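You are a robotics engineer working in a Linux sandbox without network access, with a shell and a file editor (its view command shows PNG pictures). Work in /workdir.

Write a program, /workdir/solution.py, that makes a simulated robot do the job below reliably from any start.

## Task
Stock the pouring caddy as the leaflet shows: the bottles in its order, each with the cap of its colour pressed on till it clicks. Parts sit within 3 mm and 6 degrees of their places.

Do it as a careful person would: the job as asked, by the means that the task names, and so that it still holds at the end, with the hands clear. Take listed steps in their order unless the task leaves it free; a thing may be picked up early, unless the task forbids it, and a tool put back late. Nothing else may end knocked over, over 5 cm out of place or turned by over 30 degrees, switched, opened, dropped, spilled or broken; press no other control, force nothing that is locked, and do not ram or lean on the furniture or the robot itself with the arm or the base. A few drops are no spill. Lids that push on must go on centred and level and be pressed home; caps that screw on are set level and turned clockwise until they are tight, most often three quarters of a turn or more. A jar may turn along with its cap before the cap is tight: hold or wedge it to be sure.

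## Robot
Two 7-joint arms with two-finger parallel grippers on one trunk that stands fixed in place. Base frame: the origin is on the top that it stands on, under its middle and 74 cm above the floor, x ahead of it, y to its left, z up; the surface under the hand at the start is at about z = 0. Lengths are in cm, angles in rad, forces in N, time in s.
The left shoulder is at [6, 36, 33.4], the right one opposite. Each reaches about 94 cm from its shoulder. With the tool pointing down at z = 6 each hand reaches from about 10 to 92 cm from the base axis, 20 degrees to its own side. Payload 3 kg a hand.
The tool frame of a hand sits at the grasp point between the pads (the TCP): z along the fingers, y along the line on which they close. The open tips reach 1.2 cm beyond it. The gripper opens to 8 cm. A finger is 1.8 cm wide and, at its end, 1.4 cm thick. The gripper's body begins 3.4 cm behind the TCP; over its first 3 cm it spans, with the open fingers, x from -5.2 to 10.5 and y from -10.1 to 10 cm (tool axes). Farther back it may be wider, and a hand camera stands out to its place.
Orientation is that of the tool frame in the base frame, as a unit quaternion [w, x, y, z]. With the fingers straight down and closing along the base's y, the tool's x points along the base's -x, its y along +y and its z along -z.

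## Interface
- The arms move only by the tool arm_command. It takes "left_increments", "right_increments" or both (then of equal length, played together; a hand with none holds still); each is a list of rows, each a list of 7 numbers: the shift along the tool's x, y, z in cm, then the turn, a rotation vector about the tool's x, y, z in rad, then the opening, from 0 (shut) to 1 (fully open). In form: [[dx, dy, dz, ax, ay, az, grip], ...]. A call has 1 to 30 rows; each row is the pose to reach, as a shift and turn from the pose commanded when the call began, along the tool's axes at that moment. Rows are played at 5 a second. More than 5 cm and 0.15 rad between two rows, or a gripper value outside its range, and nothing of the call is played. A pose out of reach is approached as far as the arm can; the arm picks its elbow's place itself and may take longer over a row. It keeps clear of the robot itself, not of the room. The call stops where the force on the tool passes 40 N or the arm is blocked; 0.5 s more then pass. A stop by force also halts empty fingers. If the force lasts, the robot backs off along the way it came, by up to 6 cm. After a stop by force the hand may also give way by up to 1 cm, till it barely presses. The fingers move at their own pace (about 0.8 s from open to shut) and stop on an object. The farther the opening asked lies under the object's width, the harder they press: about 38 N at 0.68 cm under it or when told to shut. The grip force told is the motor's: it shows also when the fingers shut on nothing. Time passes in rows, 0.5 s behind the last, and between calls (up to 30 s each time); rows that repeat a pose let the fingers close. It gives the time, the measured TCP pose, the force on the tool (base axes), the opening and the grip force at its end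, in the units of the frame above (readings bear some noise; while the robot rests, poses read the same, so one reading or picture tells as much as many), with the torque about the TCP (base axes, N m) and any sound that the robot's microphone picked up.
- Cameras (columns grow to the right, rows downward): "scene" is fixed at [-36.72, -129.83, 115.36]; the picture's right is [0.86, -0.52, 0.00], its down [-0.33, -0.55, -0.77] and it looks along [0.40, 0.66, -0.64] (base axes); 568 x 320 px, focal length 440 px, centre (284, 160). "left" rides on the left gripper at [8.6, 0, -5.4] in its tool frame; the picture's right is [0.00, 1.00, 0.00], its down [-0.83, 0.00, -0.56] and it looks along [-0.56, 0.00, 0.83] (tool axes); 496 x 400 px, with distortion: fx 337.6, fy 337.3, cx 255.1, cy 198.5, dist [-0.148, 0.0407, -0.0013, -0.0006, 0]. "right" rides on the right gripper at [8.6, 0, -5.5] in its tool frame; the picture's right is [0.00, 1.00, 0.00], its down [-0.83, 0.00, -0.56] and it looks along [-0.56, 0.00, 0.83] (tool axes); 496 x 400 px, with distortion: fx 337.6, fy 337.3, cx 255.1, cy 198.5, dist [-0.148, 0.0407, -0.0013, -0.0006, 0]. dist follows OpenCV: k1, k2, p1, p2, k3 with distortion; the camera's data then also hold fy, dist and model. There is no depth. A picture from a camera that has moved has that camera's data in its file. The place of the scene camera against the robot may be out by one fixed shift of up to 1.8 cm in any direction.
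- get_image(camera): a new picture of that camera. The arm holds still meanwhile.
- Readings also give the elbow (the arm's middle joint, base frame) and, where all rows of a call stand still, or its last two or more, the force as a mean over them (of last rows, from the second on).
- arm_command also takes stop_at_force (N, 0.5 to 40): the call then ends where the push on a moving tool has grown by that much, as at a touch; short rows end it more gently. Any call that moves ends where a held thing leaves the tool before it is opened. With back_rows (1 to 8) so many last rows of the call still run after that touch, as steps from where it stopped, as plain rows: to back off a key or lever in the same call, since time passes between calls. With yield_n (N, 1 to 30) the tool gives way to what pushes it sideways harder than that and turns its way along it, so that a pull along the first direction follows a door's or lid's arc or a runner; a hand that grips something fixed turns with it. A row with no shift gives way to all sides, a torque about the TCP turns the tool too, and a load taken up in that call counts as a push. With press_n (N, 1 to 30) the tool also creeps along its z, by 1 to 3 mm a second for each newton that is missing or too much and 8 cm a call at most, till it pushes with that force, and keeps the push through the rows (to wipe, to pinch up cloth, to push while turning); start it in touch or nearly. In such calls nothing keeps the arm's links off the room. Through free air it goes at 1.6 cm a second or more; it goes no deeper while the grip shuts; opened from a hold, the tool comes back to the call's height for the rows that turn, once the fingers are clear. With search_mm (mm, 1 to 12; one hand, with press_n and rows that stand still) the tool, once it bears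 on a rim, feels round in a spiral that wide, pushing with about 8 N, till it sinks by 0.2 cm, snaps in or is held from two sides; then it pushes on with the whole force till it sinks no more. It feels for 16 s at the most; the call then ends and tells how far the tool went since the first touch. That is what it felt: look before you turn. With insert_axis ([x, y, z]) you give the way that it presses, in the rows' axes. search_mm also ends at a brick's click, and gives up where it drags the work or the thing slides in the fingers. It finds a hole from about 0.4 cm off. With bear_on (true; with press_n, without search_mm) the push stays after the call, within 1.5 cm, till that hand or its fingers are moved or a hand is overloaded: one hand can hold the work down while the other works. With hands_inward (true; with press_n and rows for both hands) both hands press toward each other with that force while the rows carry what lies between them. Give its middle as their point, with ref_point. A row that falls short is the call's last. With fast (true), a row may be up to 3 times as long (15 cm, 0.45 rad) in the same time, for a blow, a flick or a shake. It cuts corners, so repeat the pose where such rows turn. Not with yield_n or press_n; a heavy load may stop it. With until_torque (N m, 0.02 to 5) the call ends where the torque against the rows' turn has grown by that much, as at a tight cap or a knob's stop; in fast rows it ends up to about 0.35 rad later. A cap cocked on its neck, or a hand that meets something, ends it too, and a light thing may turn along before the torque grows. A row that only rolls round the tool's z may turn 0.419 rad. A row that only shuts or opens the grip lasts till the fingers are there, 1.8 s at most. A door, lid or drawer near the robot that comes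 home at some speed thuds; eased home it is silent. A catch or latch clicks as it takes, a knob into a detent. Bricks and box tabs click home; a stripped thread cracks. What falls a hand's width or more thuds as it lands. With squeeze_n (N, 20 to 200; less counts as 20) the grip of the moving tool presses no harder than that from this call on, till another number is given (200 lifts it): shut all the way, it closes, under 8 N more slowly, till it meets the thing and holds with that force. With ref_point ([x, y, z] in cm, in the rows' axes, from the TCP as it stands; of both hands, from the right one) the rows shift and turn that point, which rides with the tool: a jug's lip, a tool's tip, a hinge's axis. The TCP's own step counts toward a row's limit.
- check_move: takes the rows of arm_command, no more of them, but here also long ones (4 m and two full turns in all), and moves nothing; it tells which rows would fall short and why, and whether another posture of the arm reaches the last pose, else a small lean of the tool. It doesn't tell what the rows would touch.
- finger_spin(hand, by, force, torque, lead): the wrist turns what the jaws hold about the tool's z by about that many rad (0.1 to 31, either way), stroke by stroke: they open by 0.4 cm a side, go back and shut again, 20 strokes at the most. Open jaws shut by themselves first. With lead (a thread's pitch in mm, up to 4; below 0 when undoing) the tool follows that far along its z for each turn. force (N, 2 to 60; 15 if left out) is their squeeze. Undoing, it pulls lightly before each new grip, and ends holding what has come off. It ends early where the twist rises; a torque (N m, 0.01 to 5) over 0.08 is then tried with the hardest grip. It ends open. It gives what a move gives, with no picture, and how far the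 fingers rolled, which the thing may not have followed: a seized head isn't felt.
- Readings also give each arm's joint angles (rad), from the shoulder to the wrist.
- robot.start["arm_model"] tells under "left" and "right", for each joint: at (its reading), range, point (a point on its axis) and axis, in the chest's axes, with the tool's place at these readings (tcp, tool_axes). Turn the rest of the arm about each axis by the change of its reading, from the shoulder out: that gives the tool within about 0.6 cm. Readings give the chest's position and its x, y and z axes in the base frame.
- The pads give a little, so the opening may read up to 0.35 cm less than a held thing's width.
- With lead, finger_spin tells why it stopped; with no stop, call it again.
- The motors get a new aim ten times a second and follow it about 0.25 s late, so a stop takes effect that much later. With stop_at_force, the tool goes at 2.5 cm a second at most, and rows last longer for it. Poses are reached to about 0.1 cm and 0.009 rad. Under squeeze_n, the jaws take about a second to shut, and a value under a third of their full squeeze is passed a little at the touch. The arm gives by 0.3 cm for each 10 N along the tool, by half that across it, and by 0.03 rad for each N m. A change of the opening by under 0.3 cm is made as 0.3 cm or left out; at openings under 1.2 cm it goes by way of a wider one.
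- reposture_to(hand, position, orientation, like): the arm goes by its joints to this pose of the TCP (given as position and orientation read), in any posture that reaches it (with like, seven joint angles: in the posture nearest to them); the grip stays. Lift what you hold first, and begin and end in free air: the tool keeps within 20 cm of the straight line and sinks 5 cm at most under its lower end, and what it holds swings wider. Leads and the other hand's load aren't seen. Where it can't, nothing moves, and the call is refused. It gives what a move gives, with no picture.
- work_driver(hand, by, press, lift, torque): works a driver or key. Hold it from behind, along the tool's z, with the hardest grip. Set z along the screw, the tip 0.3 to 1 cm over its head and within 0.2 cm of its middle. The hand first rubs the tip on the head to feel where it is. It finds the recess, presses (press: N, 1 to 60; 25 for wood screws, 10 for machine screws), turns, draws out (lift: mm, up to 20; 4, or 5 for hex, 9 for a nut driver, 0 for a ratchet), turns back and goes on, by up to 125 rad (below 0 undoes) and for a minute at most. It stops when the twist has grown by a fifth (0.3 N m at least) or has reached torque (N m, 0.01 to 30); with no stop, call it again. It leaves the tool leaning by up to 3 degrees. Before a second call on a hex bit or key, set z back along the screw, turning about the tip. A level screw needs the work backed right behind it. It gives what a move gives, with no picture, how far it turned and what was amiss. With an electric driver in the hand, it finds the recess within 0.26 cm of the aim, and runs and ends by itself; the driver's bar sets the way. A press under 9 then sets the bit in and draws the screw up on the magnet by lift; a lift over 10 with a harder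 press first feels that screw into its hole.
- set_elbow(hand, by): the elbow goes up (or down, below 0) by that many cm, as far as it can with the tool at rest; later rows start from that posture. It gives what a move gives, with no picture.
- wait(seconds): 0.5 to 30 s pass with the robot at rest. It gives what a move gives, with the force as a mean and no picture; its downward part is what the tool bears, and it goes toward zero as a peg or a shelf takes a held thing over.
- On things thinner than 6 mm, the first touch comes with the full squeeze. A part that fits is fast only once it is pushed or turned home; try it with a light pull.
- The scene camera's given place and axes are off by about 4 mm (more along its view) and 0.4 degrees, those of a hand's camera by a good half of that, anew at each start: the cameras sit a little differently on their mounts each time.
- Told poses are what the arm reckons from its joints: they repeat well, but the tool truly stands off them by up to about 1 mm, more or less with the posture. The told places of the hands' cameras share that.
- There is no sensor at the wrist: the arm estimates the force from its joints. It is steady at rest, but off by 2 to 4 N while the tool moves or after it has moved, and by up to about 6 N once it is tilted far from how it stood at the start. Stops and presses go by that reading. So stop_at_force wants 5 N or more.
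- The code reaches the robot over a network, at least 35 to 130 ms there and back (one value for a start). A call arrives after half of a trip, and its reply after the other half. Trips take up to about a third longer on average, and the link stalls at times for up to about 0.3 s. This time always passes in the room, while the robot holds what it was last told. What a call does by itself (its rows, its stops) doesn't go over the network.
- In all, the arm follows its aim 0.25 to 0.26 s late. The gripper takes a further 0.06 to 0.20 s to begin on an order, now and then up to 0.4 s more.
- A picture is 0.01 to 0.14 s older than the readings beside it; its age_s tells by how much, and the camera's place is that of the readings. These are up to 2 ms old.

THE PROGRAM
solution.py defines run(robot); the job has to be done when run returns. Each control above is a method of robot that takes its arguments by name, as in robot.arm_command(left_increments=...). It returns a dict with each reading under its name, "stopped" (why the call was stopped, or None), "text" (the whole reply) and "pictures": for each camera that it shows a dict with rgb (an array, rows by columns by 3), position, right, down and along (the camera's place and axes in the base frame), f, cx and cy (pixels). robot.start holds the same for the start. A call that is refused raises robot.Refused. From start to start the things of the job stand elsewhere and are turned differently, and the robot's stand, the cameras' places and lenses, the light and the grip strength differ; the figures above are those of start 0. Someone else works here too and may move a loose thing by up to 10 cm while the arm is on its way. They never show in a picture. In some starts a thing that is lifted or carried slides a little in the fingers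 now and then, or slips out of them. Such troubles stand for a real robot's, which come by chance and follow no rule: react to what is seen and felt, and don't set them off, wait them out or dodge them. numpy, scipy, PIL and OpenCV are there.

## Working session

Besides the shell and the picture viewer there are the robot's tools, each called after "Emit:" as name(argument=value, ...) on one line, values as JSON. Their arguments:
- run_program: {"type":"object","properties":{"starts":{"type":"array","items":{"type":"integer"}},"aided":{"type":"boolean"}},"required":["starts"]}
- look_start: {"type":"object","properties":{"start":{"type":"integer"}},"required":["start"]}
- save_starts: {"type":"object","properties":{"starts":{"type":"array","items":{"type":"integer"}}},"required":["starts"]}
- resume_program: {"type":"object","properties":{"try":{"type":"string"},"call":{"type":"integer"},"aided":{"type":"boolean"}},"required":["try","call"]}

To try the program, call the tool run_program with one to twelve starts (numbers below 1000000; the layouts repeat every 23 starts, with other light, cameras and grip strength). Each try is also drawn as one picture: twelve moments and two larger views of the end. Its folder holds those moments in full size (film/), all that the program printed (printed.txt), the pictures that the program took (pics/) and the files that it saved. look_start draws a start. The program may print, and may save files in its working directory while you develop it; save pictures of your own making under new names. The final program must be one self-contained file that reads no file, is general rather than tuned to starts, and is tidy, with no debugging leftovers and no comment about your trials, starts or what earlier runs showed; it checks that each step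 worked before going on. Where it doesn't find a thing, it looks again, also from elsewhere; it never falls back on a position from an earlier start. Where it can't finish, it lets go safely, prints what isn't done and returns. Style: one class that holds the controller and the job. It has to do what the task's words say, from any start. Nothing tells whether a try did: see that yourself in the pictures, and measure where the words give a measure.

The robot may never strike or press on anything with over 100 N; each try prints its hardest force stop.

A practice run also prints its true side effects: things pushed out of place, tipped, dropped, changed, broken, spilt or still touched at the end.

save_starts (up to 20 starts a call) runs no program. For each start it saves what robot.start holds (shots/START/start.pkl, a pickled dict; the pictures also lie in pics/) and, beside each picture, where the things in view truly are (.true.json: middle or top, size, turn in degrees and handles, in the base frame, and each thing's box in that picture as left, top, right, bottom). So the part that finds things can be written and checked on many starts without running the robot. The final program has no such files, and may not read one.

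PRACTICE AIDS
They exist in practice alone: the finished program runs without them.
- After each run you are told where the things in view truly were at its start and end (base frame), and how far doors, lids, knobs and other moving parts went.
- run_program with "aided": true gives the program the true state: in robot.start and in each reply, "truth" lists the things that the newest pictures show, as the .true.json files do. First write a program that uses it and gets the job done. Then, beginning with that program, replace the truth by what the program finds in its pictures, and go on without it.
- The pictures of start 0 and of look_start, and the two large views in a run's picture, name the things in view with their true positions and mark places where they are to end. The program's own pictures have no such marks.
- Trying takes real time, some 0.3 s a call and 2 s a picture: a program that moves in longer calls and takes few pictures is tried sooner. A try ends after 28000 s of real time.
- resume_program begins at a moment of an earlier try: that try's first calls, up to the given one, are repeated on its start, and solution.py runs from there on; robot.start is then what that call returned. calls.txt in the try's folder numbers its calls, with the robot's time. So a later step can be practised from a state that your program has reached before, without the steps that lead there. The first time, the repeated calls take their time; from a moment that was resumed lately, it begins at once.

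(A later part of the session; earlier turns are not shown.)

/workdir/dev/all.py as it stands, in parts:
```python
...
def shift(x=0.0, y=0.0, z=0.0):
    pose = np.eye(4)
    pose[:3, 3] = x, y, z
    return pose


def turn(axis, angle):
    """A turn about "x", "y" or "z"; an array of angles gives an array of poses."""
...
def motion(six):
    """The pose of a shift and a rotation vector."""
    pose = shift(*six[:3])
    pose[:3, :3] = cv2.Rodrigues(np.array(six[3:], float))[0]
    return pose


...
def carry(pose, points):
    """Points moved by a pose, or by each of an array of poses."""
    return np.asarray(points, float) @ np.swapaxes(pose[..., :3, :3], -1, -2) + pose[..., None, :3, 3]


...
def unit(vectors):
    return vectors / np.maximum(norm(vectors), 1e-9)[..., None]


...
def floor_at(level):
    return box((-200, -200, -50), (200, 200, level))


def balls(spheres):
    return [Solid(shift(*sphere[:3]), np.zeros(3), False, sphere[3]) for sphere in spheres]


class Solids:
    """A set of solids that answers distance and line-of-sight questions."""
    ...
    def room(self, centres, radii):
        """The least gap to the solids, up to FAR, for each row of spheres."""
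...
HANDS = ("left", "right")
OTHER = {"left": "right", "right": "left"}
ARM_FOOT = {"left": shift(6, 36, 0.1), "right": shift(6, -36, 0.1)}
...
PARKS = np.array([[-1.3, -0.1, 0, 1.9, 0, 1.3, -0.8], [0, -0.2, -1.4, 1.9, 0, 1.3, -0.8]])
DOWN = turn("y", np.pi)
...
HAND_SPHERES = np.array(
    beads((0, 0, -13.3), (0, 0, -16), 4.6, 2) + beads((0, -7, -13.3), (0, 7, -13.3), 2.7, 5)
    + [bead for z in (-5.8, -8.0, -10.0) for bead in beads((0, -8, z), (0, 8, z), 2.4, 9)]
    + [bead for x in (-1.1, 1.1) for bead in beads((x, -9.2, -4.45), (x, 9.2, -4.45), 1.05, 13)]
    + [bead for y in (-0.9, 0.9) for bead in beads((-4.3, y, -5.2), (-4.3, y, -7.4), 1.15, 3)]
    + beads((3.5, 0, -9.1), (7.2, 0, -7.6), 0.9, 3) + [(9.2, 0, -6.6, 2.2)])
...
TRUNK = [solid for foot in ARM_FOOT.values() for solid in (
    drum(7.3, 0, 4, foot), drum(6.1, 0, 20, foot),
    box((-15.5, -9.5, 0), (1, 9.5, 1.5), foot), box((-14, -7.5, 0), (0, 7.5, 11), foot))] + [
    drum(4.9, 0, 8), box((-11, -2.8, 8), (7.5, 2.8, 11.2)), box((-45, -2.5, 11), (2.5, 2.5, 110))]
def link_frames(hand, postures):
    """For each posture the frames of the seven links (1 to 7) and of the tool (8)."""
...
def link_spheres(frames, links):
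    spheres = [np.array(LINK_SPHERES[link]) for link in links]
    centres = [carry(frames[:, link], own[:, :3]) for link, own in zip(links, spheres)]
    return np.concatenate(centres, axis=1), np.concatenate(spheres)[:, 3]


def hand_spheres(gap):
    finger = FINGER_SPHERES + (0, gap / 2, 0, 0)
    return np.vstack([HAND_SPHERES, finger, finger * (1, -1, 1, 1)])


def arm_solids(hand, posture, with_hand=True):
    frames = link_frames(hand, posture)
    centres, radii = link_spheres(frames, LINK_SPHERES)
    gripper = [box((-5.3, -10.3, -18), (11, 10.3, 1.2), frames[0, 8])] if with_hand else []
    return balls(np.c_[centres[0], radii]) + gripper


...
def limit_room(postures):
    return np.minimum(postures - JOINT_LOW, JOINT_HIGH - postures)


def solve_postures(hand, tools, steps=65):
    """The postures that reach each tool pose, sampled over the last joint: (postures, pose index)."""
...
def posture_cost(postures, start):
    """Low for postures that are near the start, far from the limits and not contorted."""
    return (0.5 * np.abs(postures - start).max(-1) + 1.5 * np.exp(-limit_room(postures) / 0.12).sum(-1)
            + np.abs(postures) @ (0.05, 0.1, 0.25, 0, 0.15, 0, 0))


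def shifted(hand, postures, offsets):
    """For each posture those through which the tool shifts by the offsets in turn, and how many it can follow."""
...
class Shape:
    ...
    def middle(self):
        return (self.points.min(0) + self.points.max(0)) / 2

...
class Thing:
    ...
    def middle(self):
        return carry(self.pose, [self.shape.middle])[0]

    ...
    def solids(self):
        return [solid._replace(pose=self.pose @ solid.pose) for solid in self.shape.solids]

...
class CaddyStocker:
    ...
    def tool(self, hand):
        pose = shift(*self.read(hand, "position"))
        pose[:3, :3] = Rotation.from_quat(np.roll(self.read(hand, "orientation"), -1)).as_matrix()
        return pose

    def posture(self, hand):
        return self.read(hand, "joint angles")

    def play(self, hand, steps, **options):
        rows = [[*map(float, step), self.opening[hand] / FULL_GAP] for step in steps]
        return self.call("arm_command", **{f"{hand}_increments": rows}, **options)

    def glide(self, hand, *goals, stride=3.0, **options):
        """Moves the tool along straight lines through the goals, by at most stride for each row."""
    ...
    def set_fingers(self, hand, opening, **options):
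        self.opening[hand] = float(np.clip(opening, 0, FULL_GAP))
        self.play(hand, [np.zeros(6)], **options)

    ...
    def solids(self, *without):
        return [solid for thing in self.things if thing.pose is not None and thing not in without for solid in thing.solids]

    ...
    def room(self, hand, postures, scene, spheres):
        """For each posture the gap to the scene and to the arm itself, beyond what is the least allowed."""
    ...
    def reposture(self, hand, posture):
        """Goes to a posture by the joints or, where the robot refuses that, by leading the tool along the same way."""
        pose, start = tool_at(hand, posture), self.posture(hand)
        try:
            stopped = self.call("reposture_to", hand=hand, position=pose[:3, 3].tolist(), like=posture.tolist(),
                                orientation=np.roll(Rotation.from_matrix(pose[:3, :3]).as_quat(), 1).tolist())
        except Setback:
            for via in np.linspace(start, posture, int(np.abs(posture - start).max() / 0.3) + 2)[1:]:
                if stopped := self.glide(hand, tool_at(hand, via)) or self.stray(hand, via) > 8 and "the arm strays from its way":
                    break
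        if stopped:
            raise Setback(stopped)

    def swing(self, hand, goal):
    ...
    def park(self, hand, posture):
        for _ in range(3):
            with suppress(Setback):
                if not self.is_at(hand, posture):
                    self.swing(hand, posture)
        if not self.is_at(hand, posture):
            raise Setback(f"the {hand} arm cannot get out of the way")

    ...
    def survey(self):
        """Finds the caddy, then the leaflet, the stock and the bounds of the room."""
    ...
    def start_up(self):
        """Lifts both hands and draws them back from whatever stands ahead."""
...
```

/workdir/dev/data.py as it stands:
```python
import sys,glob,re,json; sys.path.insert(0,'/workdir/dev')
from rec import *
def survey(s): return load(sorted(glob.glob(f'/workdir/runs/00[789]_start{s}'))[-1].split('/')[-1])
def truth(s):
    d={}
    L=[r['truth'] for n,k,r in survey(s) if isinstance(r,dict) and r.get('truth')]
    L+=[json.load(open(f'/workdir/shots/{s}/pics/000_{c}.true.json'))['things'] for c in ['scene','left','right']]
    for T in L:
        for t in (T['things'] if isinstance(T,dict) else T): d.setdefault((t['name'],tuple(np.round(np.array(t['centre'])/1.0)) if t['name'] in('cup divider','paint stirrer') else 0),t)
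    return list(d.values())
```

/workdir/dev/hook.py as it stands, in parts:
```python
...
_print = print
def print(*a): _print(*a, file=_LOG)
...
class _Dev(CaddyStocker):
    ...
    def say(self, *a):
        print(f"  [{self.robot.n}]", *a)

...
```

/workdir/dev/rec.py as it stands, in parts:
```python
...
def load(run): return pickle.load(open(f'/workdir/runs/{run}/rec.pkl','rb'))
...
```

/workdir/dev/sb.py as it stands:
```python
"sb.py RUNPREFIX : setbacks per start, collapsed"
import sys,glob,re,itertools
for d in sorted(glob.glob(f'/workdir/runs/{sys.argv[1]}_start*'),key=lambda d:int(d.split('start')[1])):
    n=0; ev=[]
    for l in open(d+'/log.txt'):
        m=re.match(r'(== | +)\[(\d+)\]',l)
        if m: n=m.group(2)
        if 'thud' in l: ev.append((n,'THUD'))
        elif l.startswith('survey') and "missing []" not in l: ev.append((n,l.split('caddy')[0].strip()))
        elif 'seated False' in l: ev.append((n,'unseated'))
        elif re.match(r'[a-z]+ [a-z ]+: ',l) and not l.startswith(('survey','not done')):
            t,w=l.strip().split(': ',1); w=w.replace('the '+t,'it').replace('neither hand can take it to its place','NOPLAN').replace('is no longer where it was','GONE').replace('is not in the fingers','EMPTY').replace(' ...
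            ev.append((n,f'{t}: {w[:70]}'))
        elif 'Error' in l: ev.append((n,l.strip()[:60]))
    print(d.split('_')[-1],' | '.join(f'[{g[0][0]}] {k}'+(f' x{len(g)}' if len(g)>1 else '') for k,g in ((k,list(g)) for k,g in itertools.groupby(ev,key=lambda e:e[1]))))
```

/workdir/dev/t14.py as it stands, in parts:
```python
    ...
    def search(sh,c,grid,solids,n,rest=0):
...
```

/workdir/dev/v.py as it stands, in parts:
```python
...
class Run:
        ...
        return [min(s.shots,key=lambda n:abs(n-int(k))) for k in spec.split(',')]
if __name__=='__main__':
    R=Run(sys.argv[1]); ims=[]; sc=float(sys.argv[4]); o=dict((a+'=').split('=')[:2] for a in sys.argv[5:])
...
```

```bash
cd /workdir/dev && export OMP_NUM_THREADS=1 OPENBLAS_NUM_THREADS=1 && cat > q.py <<'E'
"q.py RUN a:b : per-call joints, tcp and text"
from v import *
R=Run(sys.argv[1]); a,b=map(int,sys.argv[2].split(':'))
for n in range(a,b+1):
    nm,kw,r=R.log[n-R.first]
    if nm in('get_image','wait'): continue
    h=[x for x in HANDS if x+'_increments' in kw or kw.get('hand')==x][0]; rows=kw.get(h+'_increments',[])
    if isinstance(r,str): print(n,h[0],'REFUSED',np.array(kw.get('like',0))); continue
    extra=[l[:150] for l in r['text'].split('\n') if not l.startswith(('left_','right_','clock','chest','stops so'))]
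    print(n,h[0],nm[:4],len(rows) or np.array(kw['like']),np.array(r[h+'_position']).round(1),np.array(r[h+'_joint angles']),*extra)
E
python3 q.py 014_start3 68:79;  python3 q.py 014_start7 48:57; python3 q.py 014_start0 852:861; python3 - <<'E'
import pickle
d=pickle.load(open('/workdir/runs/014_start0/rec.pkl','rb'))
print(d['log'][858][2]['text'], d['log'][858][2].keys())
E
```

```text
68 r repo [ 0.27  0.2   0.66  1.47 -0.71  1.14 -0.81] [57.2 10.5 55.4] [ 0.34  0.19  0.58  1.47 -0.69  1.13 -0.83]
69 r repo [ 0.46  1.02  1.2   1.56 -0.7   1.03 -0.92] [18.5 34.1 22.3] [ 0.47  0.99  1.17  1.57 -0.67  1.01 -0.93]
72 r arm_ 8 [18.4 34.  11.4] [ 0.54  1.12  1.03  1.58 -0.73  0.86 -0.95] right joints allow a turn about the tool's z of: [0.0, -0.873]
75 r arm_ 5 [18.6 34.   9.6] [ 0.54  1.16  1.02  1.57 -0.77  0.84 -0.94] right hand out of reach, approached as far as the arm can: row 4 (row 4: the arm would meet the robot's body; short by 0.6 cm and 0.0 rad) right joints allow a turn about the tool's z of: [0.0, 0.0]
76 r arm_ 1 [18.6 34.   9.7] [ 0.54  1.16  1.02  1.57 -0.77  0.84 -0.94] right hand out of reach, approached as far as the arm can: row 1 (row 1: the arm would meet the robot's body; short by 1.0 cm and 0.0 rad) right joints allow a turn about the tool's z of: [0.0, 0.0]
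77 r arm_ 1 [18.6 34.   9.6] [ 0.54  1.16  1.02  1.57 -0.77  0.84 -0.94] right hand out of reach, approached as far as the arm can: row 1 (row 1: the arm would meet the robot's body; short by 1.0 cm and 0.0 rad) right joints allow a turn about the tool's z of: [0.0, 0.0]
78 r arm_ 1 [18.6 34.   9.6] [ 0.54  1.16  1.02  1.57 -0.77  0.84 -0.94] right hand out of reach, approached as far as the arm can: row 1 (row 1: the arm would meet the robot's body; short by 1.0 cm and 0.0 rad) right joints allow a turn about the tool's z of: [0.0, 0.0]
79 r arm_ 1 [18.6 34.   9.6] [ 0.54  1.16  1.02  1.57 -0.77  0.84 -0.94] right hand out of reach, approached as far as the arm can: row 1 (row 1: the arm would meet the robot's body; short by 1.0 cm and 0.0 rad) right joints allow a turn about the tool's z of: [0.0, 0.0]
48 r repo [ 0.27  1.05  1.54  2.04 -1.11  1.32  0.41] [ 7.1 20.7 22.1] [ 0.27  0.99  1.51  2.04 -1.06  1.27  0.38]
51 r arm_ 8 [ 7.2 20.8 11.2] [ 0.37  1.09  1.29  2.05 -1.23  1.12  0.45] right joints allow a turn about the tool's z of: [0.873, -0.349]
54 r arm_ 5 [ 7.3 20.8 10.8] [ 0.37  1.09  1.28  2.06 -1.24  1.12  0.45] right hand out of reach, approached as far as the arm can: row 2 (row 2: the arm would meet the robot's body; short by 0.7 cm and 0.0 rad) right joints allow a turn about the tool's z of: [0.873, -0.349]
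55 r arm_ 1 [ 7.3 20.8 10.8] [ 0.37  1.09  1.28  2.06 -1.24  1.12  0.45] right hand out of reach, approached as far as the arm can: row 1 (row 1: the arm would meet the robot's body; short by 2.0 cm and 0.0 rad) right joints allow a turn about the tool's z of: [0.873, -0.349]
56 r arm_ 1 [ 7.3 20.8 10.8] [ 0.37  1.09  1.28  2.06 -1.24  1.12  0.45] right hand out of reach, approached as far as the arm can: row 1 (row 1: the arm would meet the robot's body; short by 2.0 cm and 0.0 rad) right joints allow a turn about the tool's z of: [0.873, -0.349]
57 r arm_ 1 [ 7.3 20.8 10.8] [ 0.37  1.09  1.28  2.06 -1.24  1.12  0.45] right hand out of reach, approached as far as the arm can: row 1 (row 1: the arm would meet the robot's body; short by 2.0 cm and 0.0 rad) right joints allow a turn about the tool's z of: [0.873, -0.349]
852 r repo [-1.83  0.5   1.59  2.82  2.77 -0.53 -1.69] [ 23.  -36.2  12.5] [-1.84  0.53  1.62  2.84  2.7  -0.54 -1.59]
855 r arm_ 4 [ 23.  -36.2  12.2] [-1.81  0.54  1.59  2.83  2.69 -0.53 -1.59] right hand out of reach, approached as far as the arm can: row 1 (row 1: the arm would meet the robot's body; short by 1.0 cm and 0.0 rad) right joints allow a turn about the tool's z of: [2.967, 0.0]
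858 r arm_ 12 [ 23.  -36.2  12.2] [-1.81  0.54  1.59  2.83  2.69 -0.53 -1.59] right hand out of reach, approached as far as the arm can: row 1 (row 1: the arm would meet the robot's body; short by 0.7 cm and 0.0 rad) right joints allow a turn about the tool's z of: [2.967, 0.0]
859 r arm_ 3 [ 23.  -36.2  12.2] [-1.81  0.54  1.59  2.83  2.69 -0.53 -1.59] right hand out of reach, approached as far as the arm can: row 1 (row 1: the arm would meet the robot's body; short by 2.1 cm and 0.0 rad) right joints allow a turn about the tool's z of: [2.967, 0.0]
860 r arm_ 3 [ 23.  -36.2  12.2] [-1.81  0.54  1.59  2.83  2.69 -0.53 -1.59] right hand out of reach, approached as far as the arm can: row 1 (row 1: the arm would meet the robot's body; short by 2.1 cm and 0.0 rad) right joints allow a turn about the tool's z of: [2.967, 0.0]
861 r arm_ 3 [ 23.  -36.2  12.2] [-1.81  0.54  1.59  2.83  2.69 -0.53 -1.59] right hand out of reach, approached as far as the arm can: row 1 (row 1: the arm would meet the robot's body; short by 2.1 cm and 0.0 rad) right joints allow a turn about the tool's z of: [2.967, 0.0]
clock: 1403.6
left_position: [20.49, 87.97, 44.61]
left_orientation: [0.011, -0.247, 0.969, 0.016]
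left_wrist_force: [-1.0, -0.2, 0.6]
left_torque: [-0.09, -0.13, 0.11]
left_finger_gap: 7.97
left_finger_force: 0.0
left_joint angles: [-1.286, -0.098, -0.014, 1.899, 0.002, 1.302, -0.799]
left_elbow: [7.29, 40.89, 65.69]
right_position: [22.98, -36.16, 12.15]
right_orientation: [-0.137, 0.599, 0.782, 0.104]
right_wrist_force: [-0.1, -0.7, -1.6]
right_torque: [0.25, -0.12, -0.17]
right_finger_gap: 4.68
right_finger_force: 0.2
right_joint angles: [-1.808, 0.536, 1.593, 2.834, 2.688, -0.527, -1.587]
right_elbow: [10.31, -53.52, 60.7]
right hand out of reach, approached as far as the arm can: row 1 (row 1: the arm would meet the robot's body; short by 0.7 cm and 0.0 rad)
right joints allow a turn about the tool's z of: [2.967, 0.0]
chest position: [-0.01, -0.01, 33.41]
chest axes: [[1.0, 0.0, 0.0], [0.0, 1.0, 0.0], [0.0, 0.0, 1.0]] dict_keys(['stopped', 'text', 'clock', 'left_position', 'left_orientation', 'left_wrist_force', 'left_torque', 'left_finger_gap', 'left_finger_force', 'left_joint angles', 'left_elbow', 'right_position', 'right_orientation', 'right_wrist_force', 'right_torque', 'right_finger_gap', 'right_finger_force', 'right_joint angles', 'right_elbow', 'right hand out of reach, approached as far as the arm can', "right joints allow a turn about the tool's z of", 'chest position', 'chest axes', 'truth', 'pictures'])
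```

```bash
cd /workdir/dev && export OMP_NUM_THREADS=1 OPENBLAS_NUM_THREADS=1 && cat > t25.py <<'E'
"collects postures: free (reached), edge (rows fell short at the body), refused"
from v import *
import re,collections
out=[]; why=collections.Counter()
for d in sorted(glob.glob('/workdir/runs/01[2-9]_start*')+glob.glob('/workdir/runs/0[2-9]?_start*')):
    name=d.split('/')[-1]; D=pickle.load(open(d+'/rec.pkl','rb')); rd={}; seen=set()
    for i,(n,k,r) in enumerate(D['log']):
        if n in('arm_command','reposture_to'):
            h=[x for x in HANDS if x+'_increments' in k or k.get('hand')==x][0]; o=np.array(rd[OTHER[h]+'_joint angles']); q0=np.array(rd[h+'_joint angles'])
            if isinstance(r,str): kind,q='refused',np.array(k.get('like',q0)); why[r[:60]]+=1
            else:
                q=np.array(r[h+'_joint angles']); m=re.search(r'\(row \d+: ([^;)]*)',r['text']); kind='free' if n=='arm_command' else 'repo'
                if m: why[re.sub(r'\d','N',m.group(1))]+=1; kind='edge' if 'meet' in m.group(1) else 'limit'
            key=(kind,h,*q.round(1))
            if key not in seen: seen.add(key); out.append((kind,name,i+D['first'],h,q,o,q0))
        if isinstance(r,dict): rd.update(r)
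pickle.dump(out,open('postures.pkl','wb')); print(why,collections.Counter(x[0] for x in out))
E
python3 t25.py; cat > t26.py <<'E'
from lib import *
import pickle
P=pickle.load(open('postures.pkl','rb')); Solids.FAR=15
def gaps(h,q,o):
    F=link_frames(h,q); sp=hand_spheres(4); G=link_frames(OTHER[h],o); i=HANDS.index(h)*4
    mine={f'L{l}':link_spheres(F,(l,)) for l in (3,4,5,6)}
    for nm,sl in (('flange',slice(0,7)),('palm',slice(7,len(HAND_SPHERES)-4)),('cam',slice(len(HAND_SPHERES)-4,len(HAND_SPHERES))),('fing',slice(len(HAND_SPHERES),None))): mine[nm]=(carry(F[:,8],sp[sl,:3]),sp[sl,3])
    B=lambda F,l:balls(np.c_[link_spheres(F,l)[0][0],link_spheres(F,l)[1]])
    them={'col':TRUNK[i:i+4],'l1':B(F,(1,)),'l2':B(F,(2,)),'ocol':TRUNK[4-i:8-i],'o1':B(G,(1,)),'o2':B(G,(2,)),'orest':arm_solids(OTHER[h],o)[12:],'mast':TRUNK[8:]}
    g={(a,b):Solids(s).room(*m)[0] for a,m in mine.items() for b,s in them.items() if not(a in('L3','L4') and b in('l1','l2') or a=='L5' and b=='l2')}
    return g
if __name__=='__main__':
    G=[gaps(*p[3:6]) for p in P]; pickle.dump(G,open('gaps.pkl','wb'))
    free={k:np.sort([g[k] for g,p in zip(G,P) if p[0] in('free','repo')])[:3] for k in G[0]}
    for k,v in free.items():
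        if v[0]<9: print(k,v.round(1),end='; ')
    print()
    for g,p in zip(G,P):
        if p[0]=='edge': print(p[1][4:],p[2],p[3][0],' '.join(f'{a}-{b} {v:.1f}' for (a,b),v in sorted(g.items(),key=lambda kv:kv[1])[:3]))
E
python3 t26.py | cut -c1-1500 | head -70
```

```text
Counter({"the arm would meet the robot's body": 448, 'it found no way there; nothing moved': 176, 'the arm would meet the other arm': 11, 'joint N, N at its end (N is at the shoulder': 1}) Counter({'repo': 3608, 'free': 2558, 'refused': 127, 'edge': 70, 'limit': 1})
('L3', 'mast') [2 3 3]; ('L4', 'mast') [0 1 2]; ('L5', 'col') [2 4 4]; ('L5', 'l1') [-1  0  0]; ('L5', 'ocol') [7 7 7]; ('L5', 'o1') [2 2 3]; ('L5', 'o2') [7 7 7]; ('L5', 'orest') [8 9 9]; ('L5', 'mast') [0 2 2]; ('L6', 'col') [7 7 8]; ('L6', 'l1') [1 1 1]; ('L6', 'l2') [1 1 1]; ('L6', 'ocol') [5 5 6]; ('L6', 'o1') [3 3 3]; ('L6', 'o2') [3 3 3]; ('L6', 'orest') [3 4 4]; ('L6', 'mast') [2 2 2]; ('flange', 'col') [3 3 3]; ('flange', 'l1') [1 1 1]; ('flange', 'l2') [1 1 1]; ('flange', 'ocol') [4 4 4]; ('flange', 'o1') [1 2 2]; ('flange', 'o2') [2 2 3]; ('flange', 'orest') [6 7 8]; ('flange', 'mast') [1 2 2]; ('palm', 'col') [1 1 1]; ('palm', 'l1') [0 0 0]; ('palm', 'l2') [2 2 2]; ('palm', 'ocol') [2 2 2]; ('palm', 'o1') [1 1 1]; ('palm', 'o2') [1 1 2]; ('palm', 'orest') [ 6  9 10]; ('palm', 'mast') [0 0 0]; ('cam', 'col') [1 1 1]; ('cam', 'l1') [1 1 1]; ('cam', 'l2') [2 2 2]; ('cam', 'ocol') [4 4 5]; ('cam', 'o1') [4 4 4]; ('cam', 'o2') [4 4 4]; ('cam', 'orest') [7 7 9]; ('cam', 'mast') [0 0 0]; ('fing', 'col') [2 2 3]; ('fing', 'l1') [1 2 3]; ('fing', 'l2') [2 2 2]; ('fing', 'ocol') [4 4 4]; ('fing', 'o1') [4 4 5]; ('fing', 'o2') [3 4 4]; ('fing', 'orest') [ 8  8 11]; ('fing', 'mast') [1 2 2]; 
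start0 156 l L6-l1 4.0 palm-l1 5.0 L5-l1 6.0
start0 460 r L6-l2 2.0 cam-col 2.0 flange-l2 3.0
start0 512 r cam-col 2.0 cam-l1 3.0 L6-l2 4.0
start0 550 r palm-col 4.0 fing-col 4.0 palm-l1 5.0
start0 551 r palm-col 4.0 fing-col 4.0 palm-l1 5.0
start0 582 r palm-col 4.0 palm-l1 4.0 flange-l1 5.0
start0 855 r palm-col 1.0 L6-l2 2.0 flange-l2 2.0
start0 880 r palm-col 3.0 palm-l1 3.0 L6-l2 4.0
start0 905 r palm-col 3.0 palm-l1 3.0 L6-l2 4.0
start0 929 r palm-col 3.0 palm-l1 3.0 L6-l2 4.0
start0 977 r palm-col 3.0 palm-l1 3.0 L6-l2 4.0
start1 489 r L6-l2 2.0 L6-mast 2.0 palm-col 2.0
start1 526 r L6-mast 2.0 L6-l2 3.0 flange-col 3.0
start1 566 r L6-l2 2.0 L6-mast 2.0 palm-col 2.0
start1 602 r L6-mast 2.0 L6-l2 3.0 flange-col 3.0
start1 921 r L6-l1 3.0 palm-col 3.0 palm-l1 3.0
start1 931 r palm-col 2.0 palm-l1 3.0 flange-l1 5.0
start11 157 l L6-l2 2.0 L4-mast 3.0 flange-col 3.0
start11 176 l L4-mast 2.0 L6-l2 3.0 flange-col 3.0
start11 200 l L6-l2 2.0 L4-mast 3.0 flange-col 3.0
start11 217 l L4-mast 2.0 L6-l2 3.0 flange-col 3.0
start11 242 l L4-mast 2.0 L6-l2 2.0 flange-col 3.0
start11 267 l L6-l2 2.0 L4-mast 3.0 flange-col 3.0
start11 781 l flange-o2 3.0 palm-o1 4.0 palm-o2 4.0
start11 787 l palm-o1 3.0 flange-o1 4.0 palm-ocol 5.0
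start11 797 l flange-o1 3.0 palm-o1 3.0 palm-ocol 4.0
start11 824 r flange-l1 1.0 palm-col 1.0 L6-l1 2.0
start3 75 r L5-o1 3.0 palm-ocol 3.0 palm-o1 3.0
start3 147 r L5-o1 3.0 palm-ocol 3.0 palm-o1 3.0
start3 183 r palm-ocol 2.0 L5-o1 3.0 palm-o1 3.0
start3 218 r palm-ocol 2.0 L5-o1 3.0 palm-o1 3.0
start3 609 l cam-col 2.0 cam-l1 2.0 fing-col 7.0
start3 650 l cam-col 2.0 cam-l1 2.0 fing-col 7.0
start3 697 l cam-col 2.0 cam-l1 2.0 fing-col 7.0
start3 744 l cam-l1 2.0 L6-l1 4.0 cam-col 5.0
start3 768 l cam-col 1.0 cam-l1 2.0 fing-col 7.0
start3 807 l cam-col 3.0 cam-l1 3.0 L6-l1 9.0
start3 1141 l L6-l1 3.0 palm-col 3.0 flange-l1 4.0
start3 1148 l L6-l1 3.0 palm-col 3.0 flange-l1 4.0
start3 1169 l L6-l1 4.0 L5-l1 6.0 palm-col 11.0
start3 1178 l L6-l1 4.0 L5-l1 6.0 palm-col 11.0
start4 187 l L6-l2 1.0 flange-l2 3.0 palm-col 3.0
start4 510 l L6-l1 3.0 palm-col 3.0 cam-col 3.0
start4 515 l L6-l1 3.0 palm-col 3.0 cam-col 3.0
start6 150 l L6-l2 4.0 palm-col 6.0 palm-l1 7.0
start6 741 r palm-col 2.0 palm-l1 3.0 flange-l1 4.0
start6 766 r palm-col 2.0 palm-l1 3.0 flange-l1 4.0
start6 793 r palm-col 3.0 palm-l1 3.0 flange-l1 5.0
start6 841 r palm-col 3.0 palm-l1 3.0 flange-l1 5.0
start6 865 r palm-col 2.0 palm-l1 3.0 flange-l1 5.0
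start7 54 r L5-mast 3.0 L6-o1 3.0 palm-ocol 3.0
start7 88 r L5-mast 3.0 L6-o1 3.0 palm-ocol 3.0
start7 121 r L5-mast 3.0 L6-o1 3.0 palm-ocol 3.0
start7 157 l L6-l2 4.0 L6-mast 4.0 cam-mast 5.0
start7 187 l L6-l2 4.0 L6-mast 4.0 cam-mast 5.0
start7 681 l L6-mast 3.0 flange-mast 4.0 palm-mast 4.0
start7 959 l L5-l1 0.0 L6-l1 1.0 L5-col 4.0
start7 968 l L5-l1 0.0 L6-l1 1.0 L5-col 2.0
start8 180 l cam-l1 3.0 fing-col 4.0 fing-l1 4.0
start8 527 l palm-ocol 3.0 flange-ocol 4.0 flange-o1 4.0
start8 534 l flange-o1 4.0 palm-ocol 4.0 palm-o1 4.0
start8 655 r palm-col 3.0 palm-l1 4.0 flange-l1 6.0
start8 657 r palm-col 3.0 palm-l1 4.0 flange-l1 6.0
start9 400 l flange-l1 3.0 palm-col 3.0 palm-l1 3.0
start9 845 l palm-col 2.0 palm-l1 2.0 flange-col 5.0
start9 912 l palm-col 2.0 palm-l1 2.0 flange-col 5.0
start9 974 l palm-col 2.0 palm-l1 2.0 flange-l1 4.0
start9 1115 l palm-col 4.0 palm-l1 4.0 palm-mast 6.0
start9 1131 l palm-col 3.0 palm-l1 4.0 flange-l1 6.0
```

```bash
cd /workdir && export OMP_NUM_THREADS=1 OPENBLAS_NUM_THREADS=1
cat > dev/e2.py <<'E'

def _work(self):
    self.start_up(); self.survey()
    rng = np.random.default_rng(int(abs(self.caddy.middle[1]) * 1000)); sp = hand_spheres(4); t_end = _time.time() + 1500; n = 0
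    def body(hand): return Solids(TRUNK + arm_solids(OTHER[hand], self.posture(OTHER[hand])))
    def world(hand, Q):
        S = Solids(self.room_solids + self.solids() + [floor_at(0)]); F = link_frames(hand, Q)
        return np.minimum(S.room(*link_spheres(F, range(2, 7))), S.room(carry(F[:, 8], sp[:, :3]), sp[:, 3]))
    while _time.time() < t_end:
        for hand in HANDS:
            try:
                self.park(OTHER[hand], PARKS[rng.integers(2) * (rng.uniform() < .5)]); self.set_fingers(hand, 4)
            except Setback as e: self.say(e); continue
            B = body(hand); B.FAR = 9.0; Solids.FAR = 9.0
            for _ in range(14):
                if _time.time() > t_end: break
                c = [ARM_FOOT[hand][:2, 3], ARM_FOOT[hand][:2, 3], ARM_FOOT[OTHER[hand]][:2, 3], np.zeros(2)][rng.integers(4)]
                a, r = rng.uniform(-2, 2, 60), rng.uniform(10, 32, 60)
                T = turn("z", rng.uniform(0, 7, 60)) @ turn("y", rng.uniform(0, 1, 60)) @ DOWN @ turn("z", rng.uniform(0, 7, 60))
                T[:, :3, 3] = np.c_[c[0] + r * np.cos(a), c[1] + r * np.sin(a), rng.uniform(5, 22, 60)]
                Q, _i = solve_postures(hand, T, 17)
                if not len(Q): continue
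                g = self.room(hand, Q, B, sp); Q = Q[(g > 3.5) & (g < 6.5) & (world(hand, Q) > 2.5) & (limit_room(Q).min(1) > .15)]
                if not len(Q): continue
                Solids.FAR = 5.0
                try: self.swing(hand, Q[np.argmin(posture_cost(Q, self.posture(hand)) + 1.5 * rng.gumbel(size=len(Q)))])
                except Setback as e: self.say(e); continue
                finally: Solids.FAR = 9.0
                home = self.tool(hand)
                for _k in range(4):
                    d = unit(rng.normal(size=(40, 3))) * 9
                    paths, counts = shifted(hand, np.tile(self.posture(hand), (40, 1)), np.linspace(0.2, 1, 5)[:, None, None] * d)
                    g = self.room(hand, paths.reshape(-1, 7), B, sp).reshape(40, 5); w = world(hand, paths.reshape(-1, 7)).reshape(40, 5)
                    ok = [(i, j) for i in range(40) for j in [np.argmax(g[i] < -0.5)] if g[i, j] < -0.5 and counts[i] > j and w[i, :j + 1].min() > 1]
                    if not ok: break
                    i, j = ok[0]
                    self.glide(hand, shift(*d[i] * (j + 1) / 5) @ self.tool(hand), stride=0.6); n += 1
                    self.glide(hand, home @ motion(np.r_[0, 0, 0, rng.normal(size=3) * (0.06, 0.06, 0.25)]))
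                self.glide(hand, home)
            Solids.FAR = 5.0
    _print("probes", n)
_Dev.work = _work
E
python3 dev/build.py dev exp=dev/e2.py
```

```text
1695 lines
```

Emit:
run_program(starts=[2,5,6,8,10,11], aided=true)

```text
start 2: the program ran to its end; ended at 2497 s after 1200 calls; force stops 3, the hardest at 62 N; side effects: none; picture: runs/015_start2/film.png
truly, at the start (base frame, cm): pouring caddy middle [31.1, 48.1, 2.1], turned -92.0 degrees; red paint bottle middle [38.2, 77.1, 4.9], turned -12.0 degrees; orange paint bottle middle [45.7, 77.3, 4.9], turned -180.0 degrees; yellow paint bottle middle [41.5, 83.8, 4.9], turned -146.0 degrees; green paint bottle middle [27.0, 76.6, 4.9], turned -26.0 degrees; blue paint bottle middle [43.7, 67.7, 4.9], turned -48.0 degrees; purple paint bottle middle [13.7, 74.2, 4.9], turned 131.0 degrees; split cup middle [43.7, 14.2, 2.5], turned -119.0 degrees; cup divider middle [44.7, 55.4, 3.8], turned -85.0 degrees; paint stirrer middle [45.6, 45.7, 6.3], turned 5.0 degrees; cup divider middle [45.1, 50.5, 3.8], turned -85.0 degrees; paint stirrer middle [46.0, 40.7, 6.3], turned 5.0 degrees; measuring cup middle [8.1, 12.0, 2.4], turned -166.0 degrees; flower strainer middle [31.5, 21.9, 2.7], turned -104.0 degrees; small black canvas middle [49.3, 32.4, 0.9], turned 175.0 degrees; orange spout cap middle [33.2, 5.5, 0.9], turned -27.0 degrees
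truly, at the end (base frame, cm): pouring caddy middle [31.1, 48.1, 2.1], turned -92.0 degrees; red paint bottle middle [38.2, 77.1, 4.9], turned -12.0 degrees; orange paint bottle middle [45.7, 77.3, 4.9], turned -180.0 degrees; yellow paint bottle middle [41.5, 83.8, 4.9], turned -146.0 degrees; green paint bottle middle [27.0, 76.6, 4.9], turned -26.0 degrees; blue paint bottle middle [43.7, 67.7, 4.9], turned -48.0 degrees; split cup middle [43.7, 14.2, 2.5], turned -119.0 degrees; cup divider middle [44.7, 55.4, 3.8], turned -85.0 degrees; paint stirrer middle [45.6, 45.4, 6.3], turned 5.0 degrees; cup divider middle [45.1, 50.4, 3.8], turned -84.0 degrees; paint stirrer middle [46.2, 40.2, 6.3], turned 5.0 degrees; measuring cup middle [8.1, 12.0, 2.4], turned -166.0 degrees; flower strainer middle [31.5, 21.9, 2.7], turned -104.0 degrees; small black canvas middle [49.3, 32.4, 0.9], turned 175.0 degrees; orange spout cap middle [33.2, 5.5, 0.9], turned -27.0 degrees; yellow spout cap middle [54.7, 19.6, 0.9], turned -142.0 degrees
probes 274
not done: ['green bottle', 'red bottle', 'yellow bottle', 'purple bottle', 'orange bottle', 'blue bottle', 'green cap', 'red cap', 'yellow cap', 'purple cap', 'orange cap', 'blue cap', 'white split cup', 'teal divider', 'teal divider', 'black canvas', 'pink strainer', 'sky measuring cup', 'wood stirrer', 'wood stirrer']
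END calls 1200 t=2497 real=1557 cpu=114

start 5: the program ran to its end; ended at 2558 s after 1246 calls; force stops 0; side effects: none; picture: runs/015_start5/film.png
truly, at the start (base frame, cm): pouring caddy middle [19.4, 9.5, 2.1], turned 71.0 degrees; red paint bottle middle [40.0, 22.5, 4.9], turned 41.0 degrees; orange paint bottle middle [39.9, 49.4, 4.9], turned 165.0 degrees; yellow paint bottle middle [24.1, 47.2, 4.9], turned 29.0 degrees; green paint bottle middle [44.0, 32.8, 4.9], turned 95.0 degrees; blue paint bottle middle [35.4, 43.1, 4.9], turned 148.0 degrees; purple paint bottle middle [47.2, 20.3, 4.9], turned -59.0 degrees; split cup middle [49.4, -28.1, 2.5], turned -167.0 degrees; cup divider middle [47.6, 12.1, 3.8], turned -90.0 degrees; paint stirrer middle [47.6, 2.3, 6.3], turned 0.0 degrees; cup divider middle [47.6, 7.1, 3.8], turned -90.0 degrees; paint stirrer middle [47.5, -2.7, 6.3], turned 0.0 degrees; measuring cup middle [49.5, -17.9, 2.4], turned 30.0 degrees; flower strainer middle [37.6, -7.9, 2.7], turned 175.0 degrees; small black canvas middle [32.0, -20.5, 0.9], turned 64.0 degrees; red spout cap middle [38.2, 1.8, 0.9], turned -100.0 degrees
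truly, at the end (base frame, cm): pouring caddy middle [19.4, 9.5, 2.1], turned 71.0 degrees; red paint bottle middle [40.0, 22.5, 4.9], turned 41.0 degrees; orange paint bottle middle [39.9, 49.4, 4.9], turned 165.0 degrees; yellow paint bottle middle [24.1, 47.2, 4.9], turned 29.0 degrees; green paint bottle middle [44.0, 32.8, 4.9], turned 95.0 degrees; blue paint bottle middle [35.4, 43.1, 4.9], turned 148.0 degrees; purple paint bottle middle [47.2, 20.3, 4.9], turned -59.0 degrees; split cup middle [49.4, -28.1, 2.5], turned -167.0 degrees; cup divider middle [47.6, 12.1, 3.8], turned -90.0 degrees; paint stirrer middle [47.6, 2.3, 6.3], turned 0.0 degrees; cup divider middle [47.6, 7.1, 3.8], turned -90.0 degrees; paint stirrer middle [47.5, -2.7, 6.3], turned 0.0 degrees; measuring cup middle [49.5, -17.9, 2.4], turned 30.0 degrees; flower strainer middle [37.6, -7.9, 2.7], turned 175.0 degrees; small black canvas middle [29.9, -13.2, 0.9], turned 62.0 degrees; orange spout cap middle [21.0, -30.6, 0.9], turned -105.0 degrees
probes 282
not done: ['green bottle', 'red bottle', 'yellow bottle', 'purple bottle', 'orange bottle', 'blue bottle', 'green cap', 'red cap', 'yellow cap', 'purple cap', 'orange cap', 'blue cap', 'white split cup', 'teal divider', 'teal divider', 'black canvas', 'pink strainer', 'sky measuring cup', 'wood stirrer', 'wood stirrer']
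END calls 1246 t=2558 real=1559 cpu=73

start 6: the program ran to its end; ended at 2498 s after 1235 calls; force stops 0; side effects: none; picture: runs/015_start6/film.png
truly, at the start (base frame, cm): pouring caddy middle [31.0, 17.0, 2.1], turned -90.0 degrees; red paint bottle middle [24.6, 43.1, 4.9], turned 9.0 degrees; orange paint bottle middle [18.0, 42.3, 4.9], turned -131.0 degrees; yellow paint bottle middle [35.9, 40.2, 4.9], turned -12.0 degrees; green paint bottle middle [52.6, 46.5, 4.9], turned 42.0 degrees; blue paint bottle middle [35.1, 57.2, 4.9], turned 49.0 degrees; purple paint bottle middle [46.2, 46.8, 4.9], turned 10.0 degrees; split cup middle [28.0, -12.3, 2.5], turned -166.0 degrees; cup divider middle [47.6, 25.5, 3.8], turned -102.0 degrees; paint stirrer middle [45.6, 16.0, 6.3], turned -12.0 degrees; cup divider middle [46.6, 20.7, 3.8], turned -102.0 degrees; paint stirrer middle [44.5, 11.1, 6.3], turned -12.0 degrees; measuring cup middle [23.7, -28.8, 2.4], turned 51.0 degrees; flower strainer middle [44.7, 2.3, 2.7], turned 46.0 degrees; small black canvas middle [53.1, -27.2, 0.9], turned -70.0 degrees; red spout cap middle [19.2, 16.3, 0.9], turned 142.0 degrees
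truly, at the end (base frame, cm): pouring caddy middle [31.0, 17.0, 2.1], turned -90.0 degrees; red paint bottle middle [24.6, 43.1, 4.9], turned 9.0 degrees; yellow paint bottle middle [35.9, 40.2, 4.9], turned -12.0 degrees; green paint bottle middle [52.6, 46.5, 4.9], turned 42.0 degrees; blue paint bottle middle [35.1, 57.2, 4.9], turned 49.0 degrees; purple paint bottle middle [46.2, 46.8, 4.9], turned 10.0 degrees; split cup middle [28.0, -12.3, 2.5], turned -166.0 degrees; cup divider middle [47.6, 25.5, 3.8], turned -102.0 degrees; paint stirrer middle [45.6, 16.0, 6.3], turned -12.0 degrees; cup divider middle [46.6, 20.7, 3.8], turned -102.0 degrees; paint stirrer middle [44.5, 11.1, 6.3], turned -12.0 degrees; measuring cup middle [23.7, -28.8, 2.4], turned 51.0 degrees; flower strainer middle [44.7, 2.3, 2.7], turned 46.0 degrees; small black canvas middle [53.1, -27.2, 0.9], turned -70.0 degrees; red spout cap middle [19.2, 16.3, 0.9], turned 142.0 degrees; orange spout cap middle [19.0, 3.5, 0.9], turned 118.0 degrees
probes 300
not done: ['green bottle', 'red bottle', 'yellow bottle', 'purple bottle', 'orange bottle', 'blue bottle', 'green cap', 'red cap', 'yellow cap', 'purple cap', 'orange cap', 'blue cap', 'white split cup', 'teal divider', 'teal divider', 'black canvas', 'pink strainer', 'sky measuring cup', 'wood stirrer', 'wood stirrer']
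END calls 1235 t=2498 real=1565 cpu=69

start 8: the program ran to its end; ended at 2479 s after 1236 calls; force stops 0; side effects: none; picture: runs/015_start8/film.png
truly, at the start (base frame, cm): pouring caddy middle [22.1, 8.5, 2.1], turned -113.0 degrees; red paint bottle middle [29.6, 46.3, 4.9], turned -75.0 degrees; orange paint bottle middle [49.0, 40.9, 4.9], turned -29.0 degrees; yellow paint bottle middle [41.9, 30.1, 4.9], turned -47.0 degrees; green paint bottle middle [41.9, 37.4, 4.9], turned 70.0 degrees; blue paint bottle middle [18.9, 34.7, 4.9], turned -102.0 degrees; purple paint bottle middle [40.7, 21.1, 4.9], turned -119.0 degrees; cup divider middle [47.6, 13.5, 3.8], turned -86.0 degrees; paint stirrer middle [48.4, 3.7, 6.3], turned 4.0 degrees; cup divider middle [48.0, 8.5, 3.8], turned -86.0 degrees; paint stirrer middle [48.8, -1.3, 6.3], turned 4.0 degrees; measuring cup middle [40.0, -0.3, 2.4], turned -174.0 degrees; flower strainer middle [28.5, -24.4, 2.7], turned -130.0 degrees; red spout cap middle [44.0, -9.9, 0.9], turned -143.0 degrees; orange spout cap middle [39.9, -16.5, 0.9], turned 53.0 degrees; yellow spout cap middle [40.4, -28.4, 0.9], turned 120.0 degrees
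truly, at the end (base frame, cm): pouring caddy middle [22.1, 8.5, 2.1], turned -113.0 degrees; red paint bottle middle [29.6, 46.3, 4.9], turned -75.0 degrees; orange paint bottle middle [49.0, 40.9, 4.9], turned -29.0 degrees; yellow paint bottle middle [41.9, 30.1, 4.9], turned -47.0 degrees; green paint bottle middle [41.9, 37.4, 4.9], turned 70.0 degrees; blue paint bottle middle [18.9, 34.7, 4.9], turned -102.0 degrees; purple paint bottle middle [40.7, 21.1, 4.9], turned -119.0 degrees; split cup middle [20.8, -36.4, 2.5], turned -130.0 degrees; cup divider middle [47.6, 13.5, 3.8], turned -86.0 degrees; paint stirrer middle [48.4, 3.7, 6.3], turned 4.0 degrees; cup divider middle [48.0, 8.5, 3.8], turned -86.0 degrees; paint stirrer middle [48.8, -1.3, 6.3], turned 4.0 degrees; measuring cup middle [40.0, -0.3, 2.4], turned -174.0 degrees; flower strainer middle [32.5, -31.3, 2.7], turned -129.0 degrees; red spout cap middle [44.0, -9.9, 0.9], turned -143.0 degrees; orange spout cap middle [39.9, -16.5, 0.9], turned 53.0 degrees
probes 275
not done: ['green bottle', 'red bottle', 'yellow bottle', 'purple bottle', 'orange bottle', 'blue bottle', 'green cap', 'red cap', 'yellow cap', 'purple cap', 'orange cap', 'blue cap', 'white split cup', 'teal divider', 'teal divider', 'black canvas', 'pink strainer', 'sky measuring cup', 'wood stirrer', 'wood stirrer']
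END calls 1236 t=2478 real=1563 cpu=71

start 10: the program ran to its end; ended at 2484 s after 1249 calls; force stops 0; side effects: none; picture: runs/015_start10/film.png
truly, at the start (base frame, cm): pouring caddy middle [29.2, 12.0, 2.1], turned -91.0 degrees; red paint bottle middle [26.4, 35.3, 4.9], turned -122.0 degrees; orange paint bottle middle [40.7, 47.8, 4.9], turned 9.0 degrees; yellow paint bottle middle [57.8, 54.4, 4.9], turned 102.0 degrees; green paint bottle middle [36.7, 40.9, 4.9], turned 108.0 degrees; blue paint bottle middle [28.0, 58.6, 4.9], turned -6.0 degrees; purple paint bottle middle [43.0, 32.6, 4.9], turned 4.0 degrees; split cup middle [39.5, -26.8, 2.5], turned 115.0 degrees; cup divider middle [43.6, 22.9, 3.8], turned -85.0 degrees; paint stirrer middle [44.4, 13.1, 6.3], turned 5.0 degrees; cup divider middle [44.0, 17.9, 3.8], turned -85.0 degrees; paint stirrer middle [44.9, 8.1, 6.3], turned 5.0 degrees; measuring cup middle [10.3, 4.2, 2.4], turned -87.0 degrees; flower strainer middle [43.4, 0.9, 2.7], turned 85.0 degrees; small black canvas middle [47.0, -13.2, 0.9], turned -13.0 degrees; red spout cap middle [14.3, -16.4, 0.9], turned -122.0 degrees
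truly, at the end (base frame, cm): pouring caddy middle [29.2, 12.0, 2.1], turned -91.0 degrees; red paint bottle middle [26.4, 35.3, 4.9], turned -122.0 degrees; orange paint bottle middle [40.7, 47.8, 4.9], turned 9.0 degrees; yellow paint bottle middle [57.8, 54.4, 4.9], turned 102.0 degrees; green paint bottle middle [36.7, 40.9, 4.9], turned 108.0 degrees; blue paint bottle middle [28.0, 58.6, 4.9], turned -6.0 degrees; purple paint bottle middle [43.0, 32.6, 4.9], turned 4.0 degrees; split cup middle [39.5, -26.8, 2.5], turned 115.0 degrees; cup divider middle [43.6, 22.9, 3.8], turned -85.0 degrees; paint stirrer middle [44.4, 13.1, 6.3], turned 5.0 degrees; cup divider middle [44.0, 17.9, 3.8], turned -85.0 degrees; paint stirrer middle [44.9, 8.1, 6.3], turned 5.0 degrees; measuring cup middle [10.3, 4.2, 2.4], turned -87.0 degrees; flower strainer middle [43.4, 0.9, 2.7], turned 85.0 degrees; small black canvas middle [47.0, -13.2, 0.9], turned -13.0 degrees; red spout cap middle [14.3, -16.4, 0.9], turned -122.0 degrees
probes 283
not done: ['green bottle', 'red bottle', 'yellow bottle', 'purple bottle', 'orange bottle', 'blue bottle', 'green cap', 'red cap', 'yellow cap', 'purple cap', 'orange cap', 'blue cap', 'white split cup', 'teal divider', 'teal divider', 'black canvas', 'pink strainer', 'sky measuring cup', 'wood stirrer', 'wood stirrer']
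END calls 1249 t=2484 real=1548 cpu=65

start 11: the program ran to its end; ended at 2524 s after 1249 calls; force stops 0; side effects: none; picture: runs/015_start11/film.png
truly, at the start (base frame, cm): pouring caddy middle [30.8, -6.4, 2.1], turned -94.0 degrees; red paint bottle middle [35.7, 32.4, 4.9], turned 73.0 degrees; orange paint bottle middle [20.3, 25.8, 4.9], turned 125.0 degrees; yellow paint bottle middle [42.4, 33.4, 4.9], turned -8.0 degrees; green paint bottle middle [32.0, 41.1, 4.9], turned 155.0 degrees; blue paint bottle middle [16.6, 12.1, 4.9], turned 180.0 degrees; purple paint bottle middle [31.3, 25.8, 4.9], turned 51.0 degrees; split cup middle [53.5, -32.5, 2.5], turned 103.0 degrees; cup divider middle [48.9, 6.5, 3.8], turned -100.0 degrees; paint stirrer middle [47.2, -3.1, 6.3], turned -10.0 degrees; cup divider middle [48.1, 1.6, 3.8], turned -100.0 degrees; paint stirrer middle [46.3, -8.0, 6.3], turned -10.0 degrees; measuring cup middle [23.5, -35.9, 2.4], turned -24.0 degrees; flower strainer middle [35.2, -30.8, 2.7], turned 120.0 degrees; small black canvas middle [46.0, -22.1, 0.9], turned -124.0 degrees; red spout cap middle [15.0, -3.8, 0.9], turned 60.0 degrees
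truly, at the end (base frame, cm): pouring caddy middle [30.8, -6.4, 2.1], turned -94.0 degrees; red paint bottle middle [35.7, 32.4, 4.9], turned 73.0 degrees; orange paint bottle middle [20.3, 25.8, 4.9], turned 125.0 degrees; yellow paint bottle middle [42.4, 33.4, 4.9], turned -8.0 degrees; green paint bottle middle [32.0, 41.1, 4.9], turned 155.0 degrees; blue paint bottle middle [16.6, 12.1, 4.9], turned 180.0 degrees; purple paint bottle middle [31.3, 25.8, 4.9], turned 51.0 degrees; split cup middle [53.5, -32.5, 2.5], turned 103.0 degrees; cup divider middle [48.9, 6.5, 3.8], turned -100.0 degrees; paint stirrer middle [47.2, -3.1, 6.3], turned -10.0 degrees; cup divider middle [48.1, 1.6, 3.8], turned -100.0 degrees; paint stirrer middle [46.3, -8.0, 6.3], turned -10.0 degrees; measuring cup middle [23.6, -45.4, 2.4], turned -23.0 degrees; flower strainer middle [35.2, -30.8, 2.7], turned 120.0 degrees; small black canvas middle [46.0, -22.1, 0.9], turned -124.0 degrees; red spout cap middle [15.0, -3.8, 0.9], turned 60.0 degrees
probes 281
not done: ['green bottle', 'red bottle', 'yellow bottle', 'purple bottle', 'orange bottle', 'blue bottle', 'green cap', 'red cap', 'yellow cap', 'purple cap', 'orange cap', 'blue cap', 'white split cup', 'teal divider', 'teal divider', 'black canvas', 'pink strainer', 'sky measuring cup', 'wood stirrer', 'wood stirrer']
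END calls 1249 t=2524 real=1565 cpu=66
```

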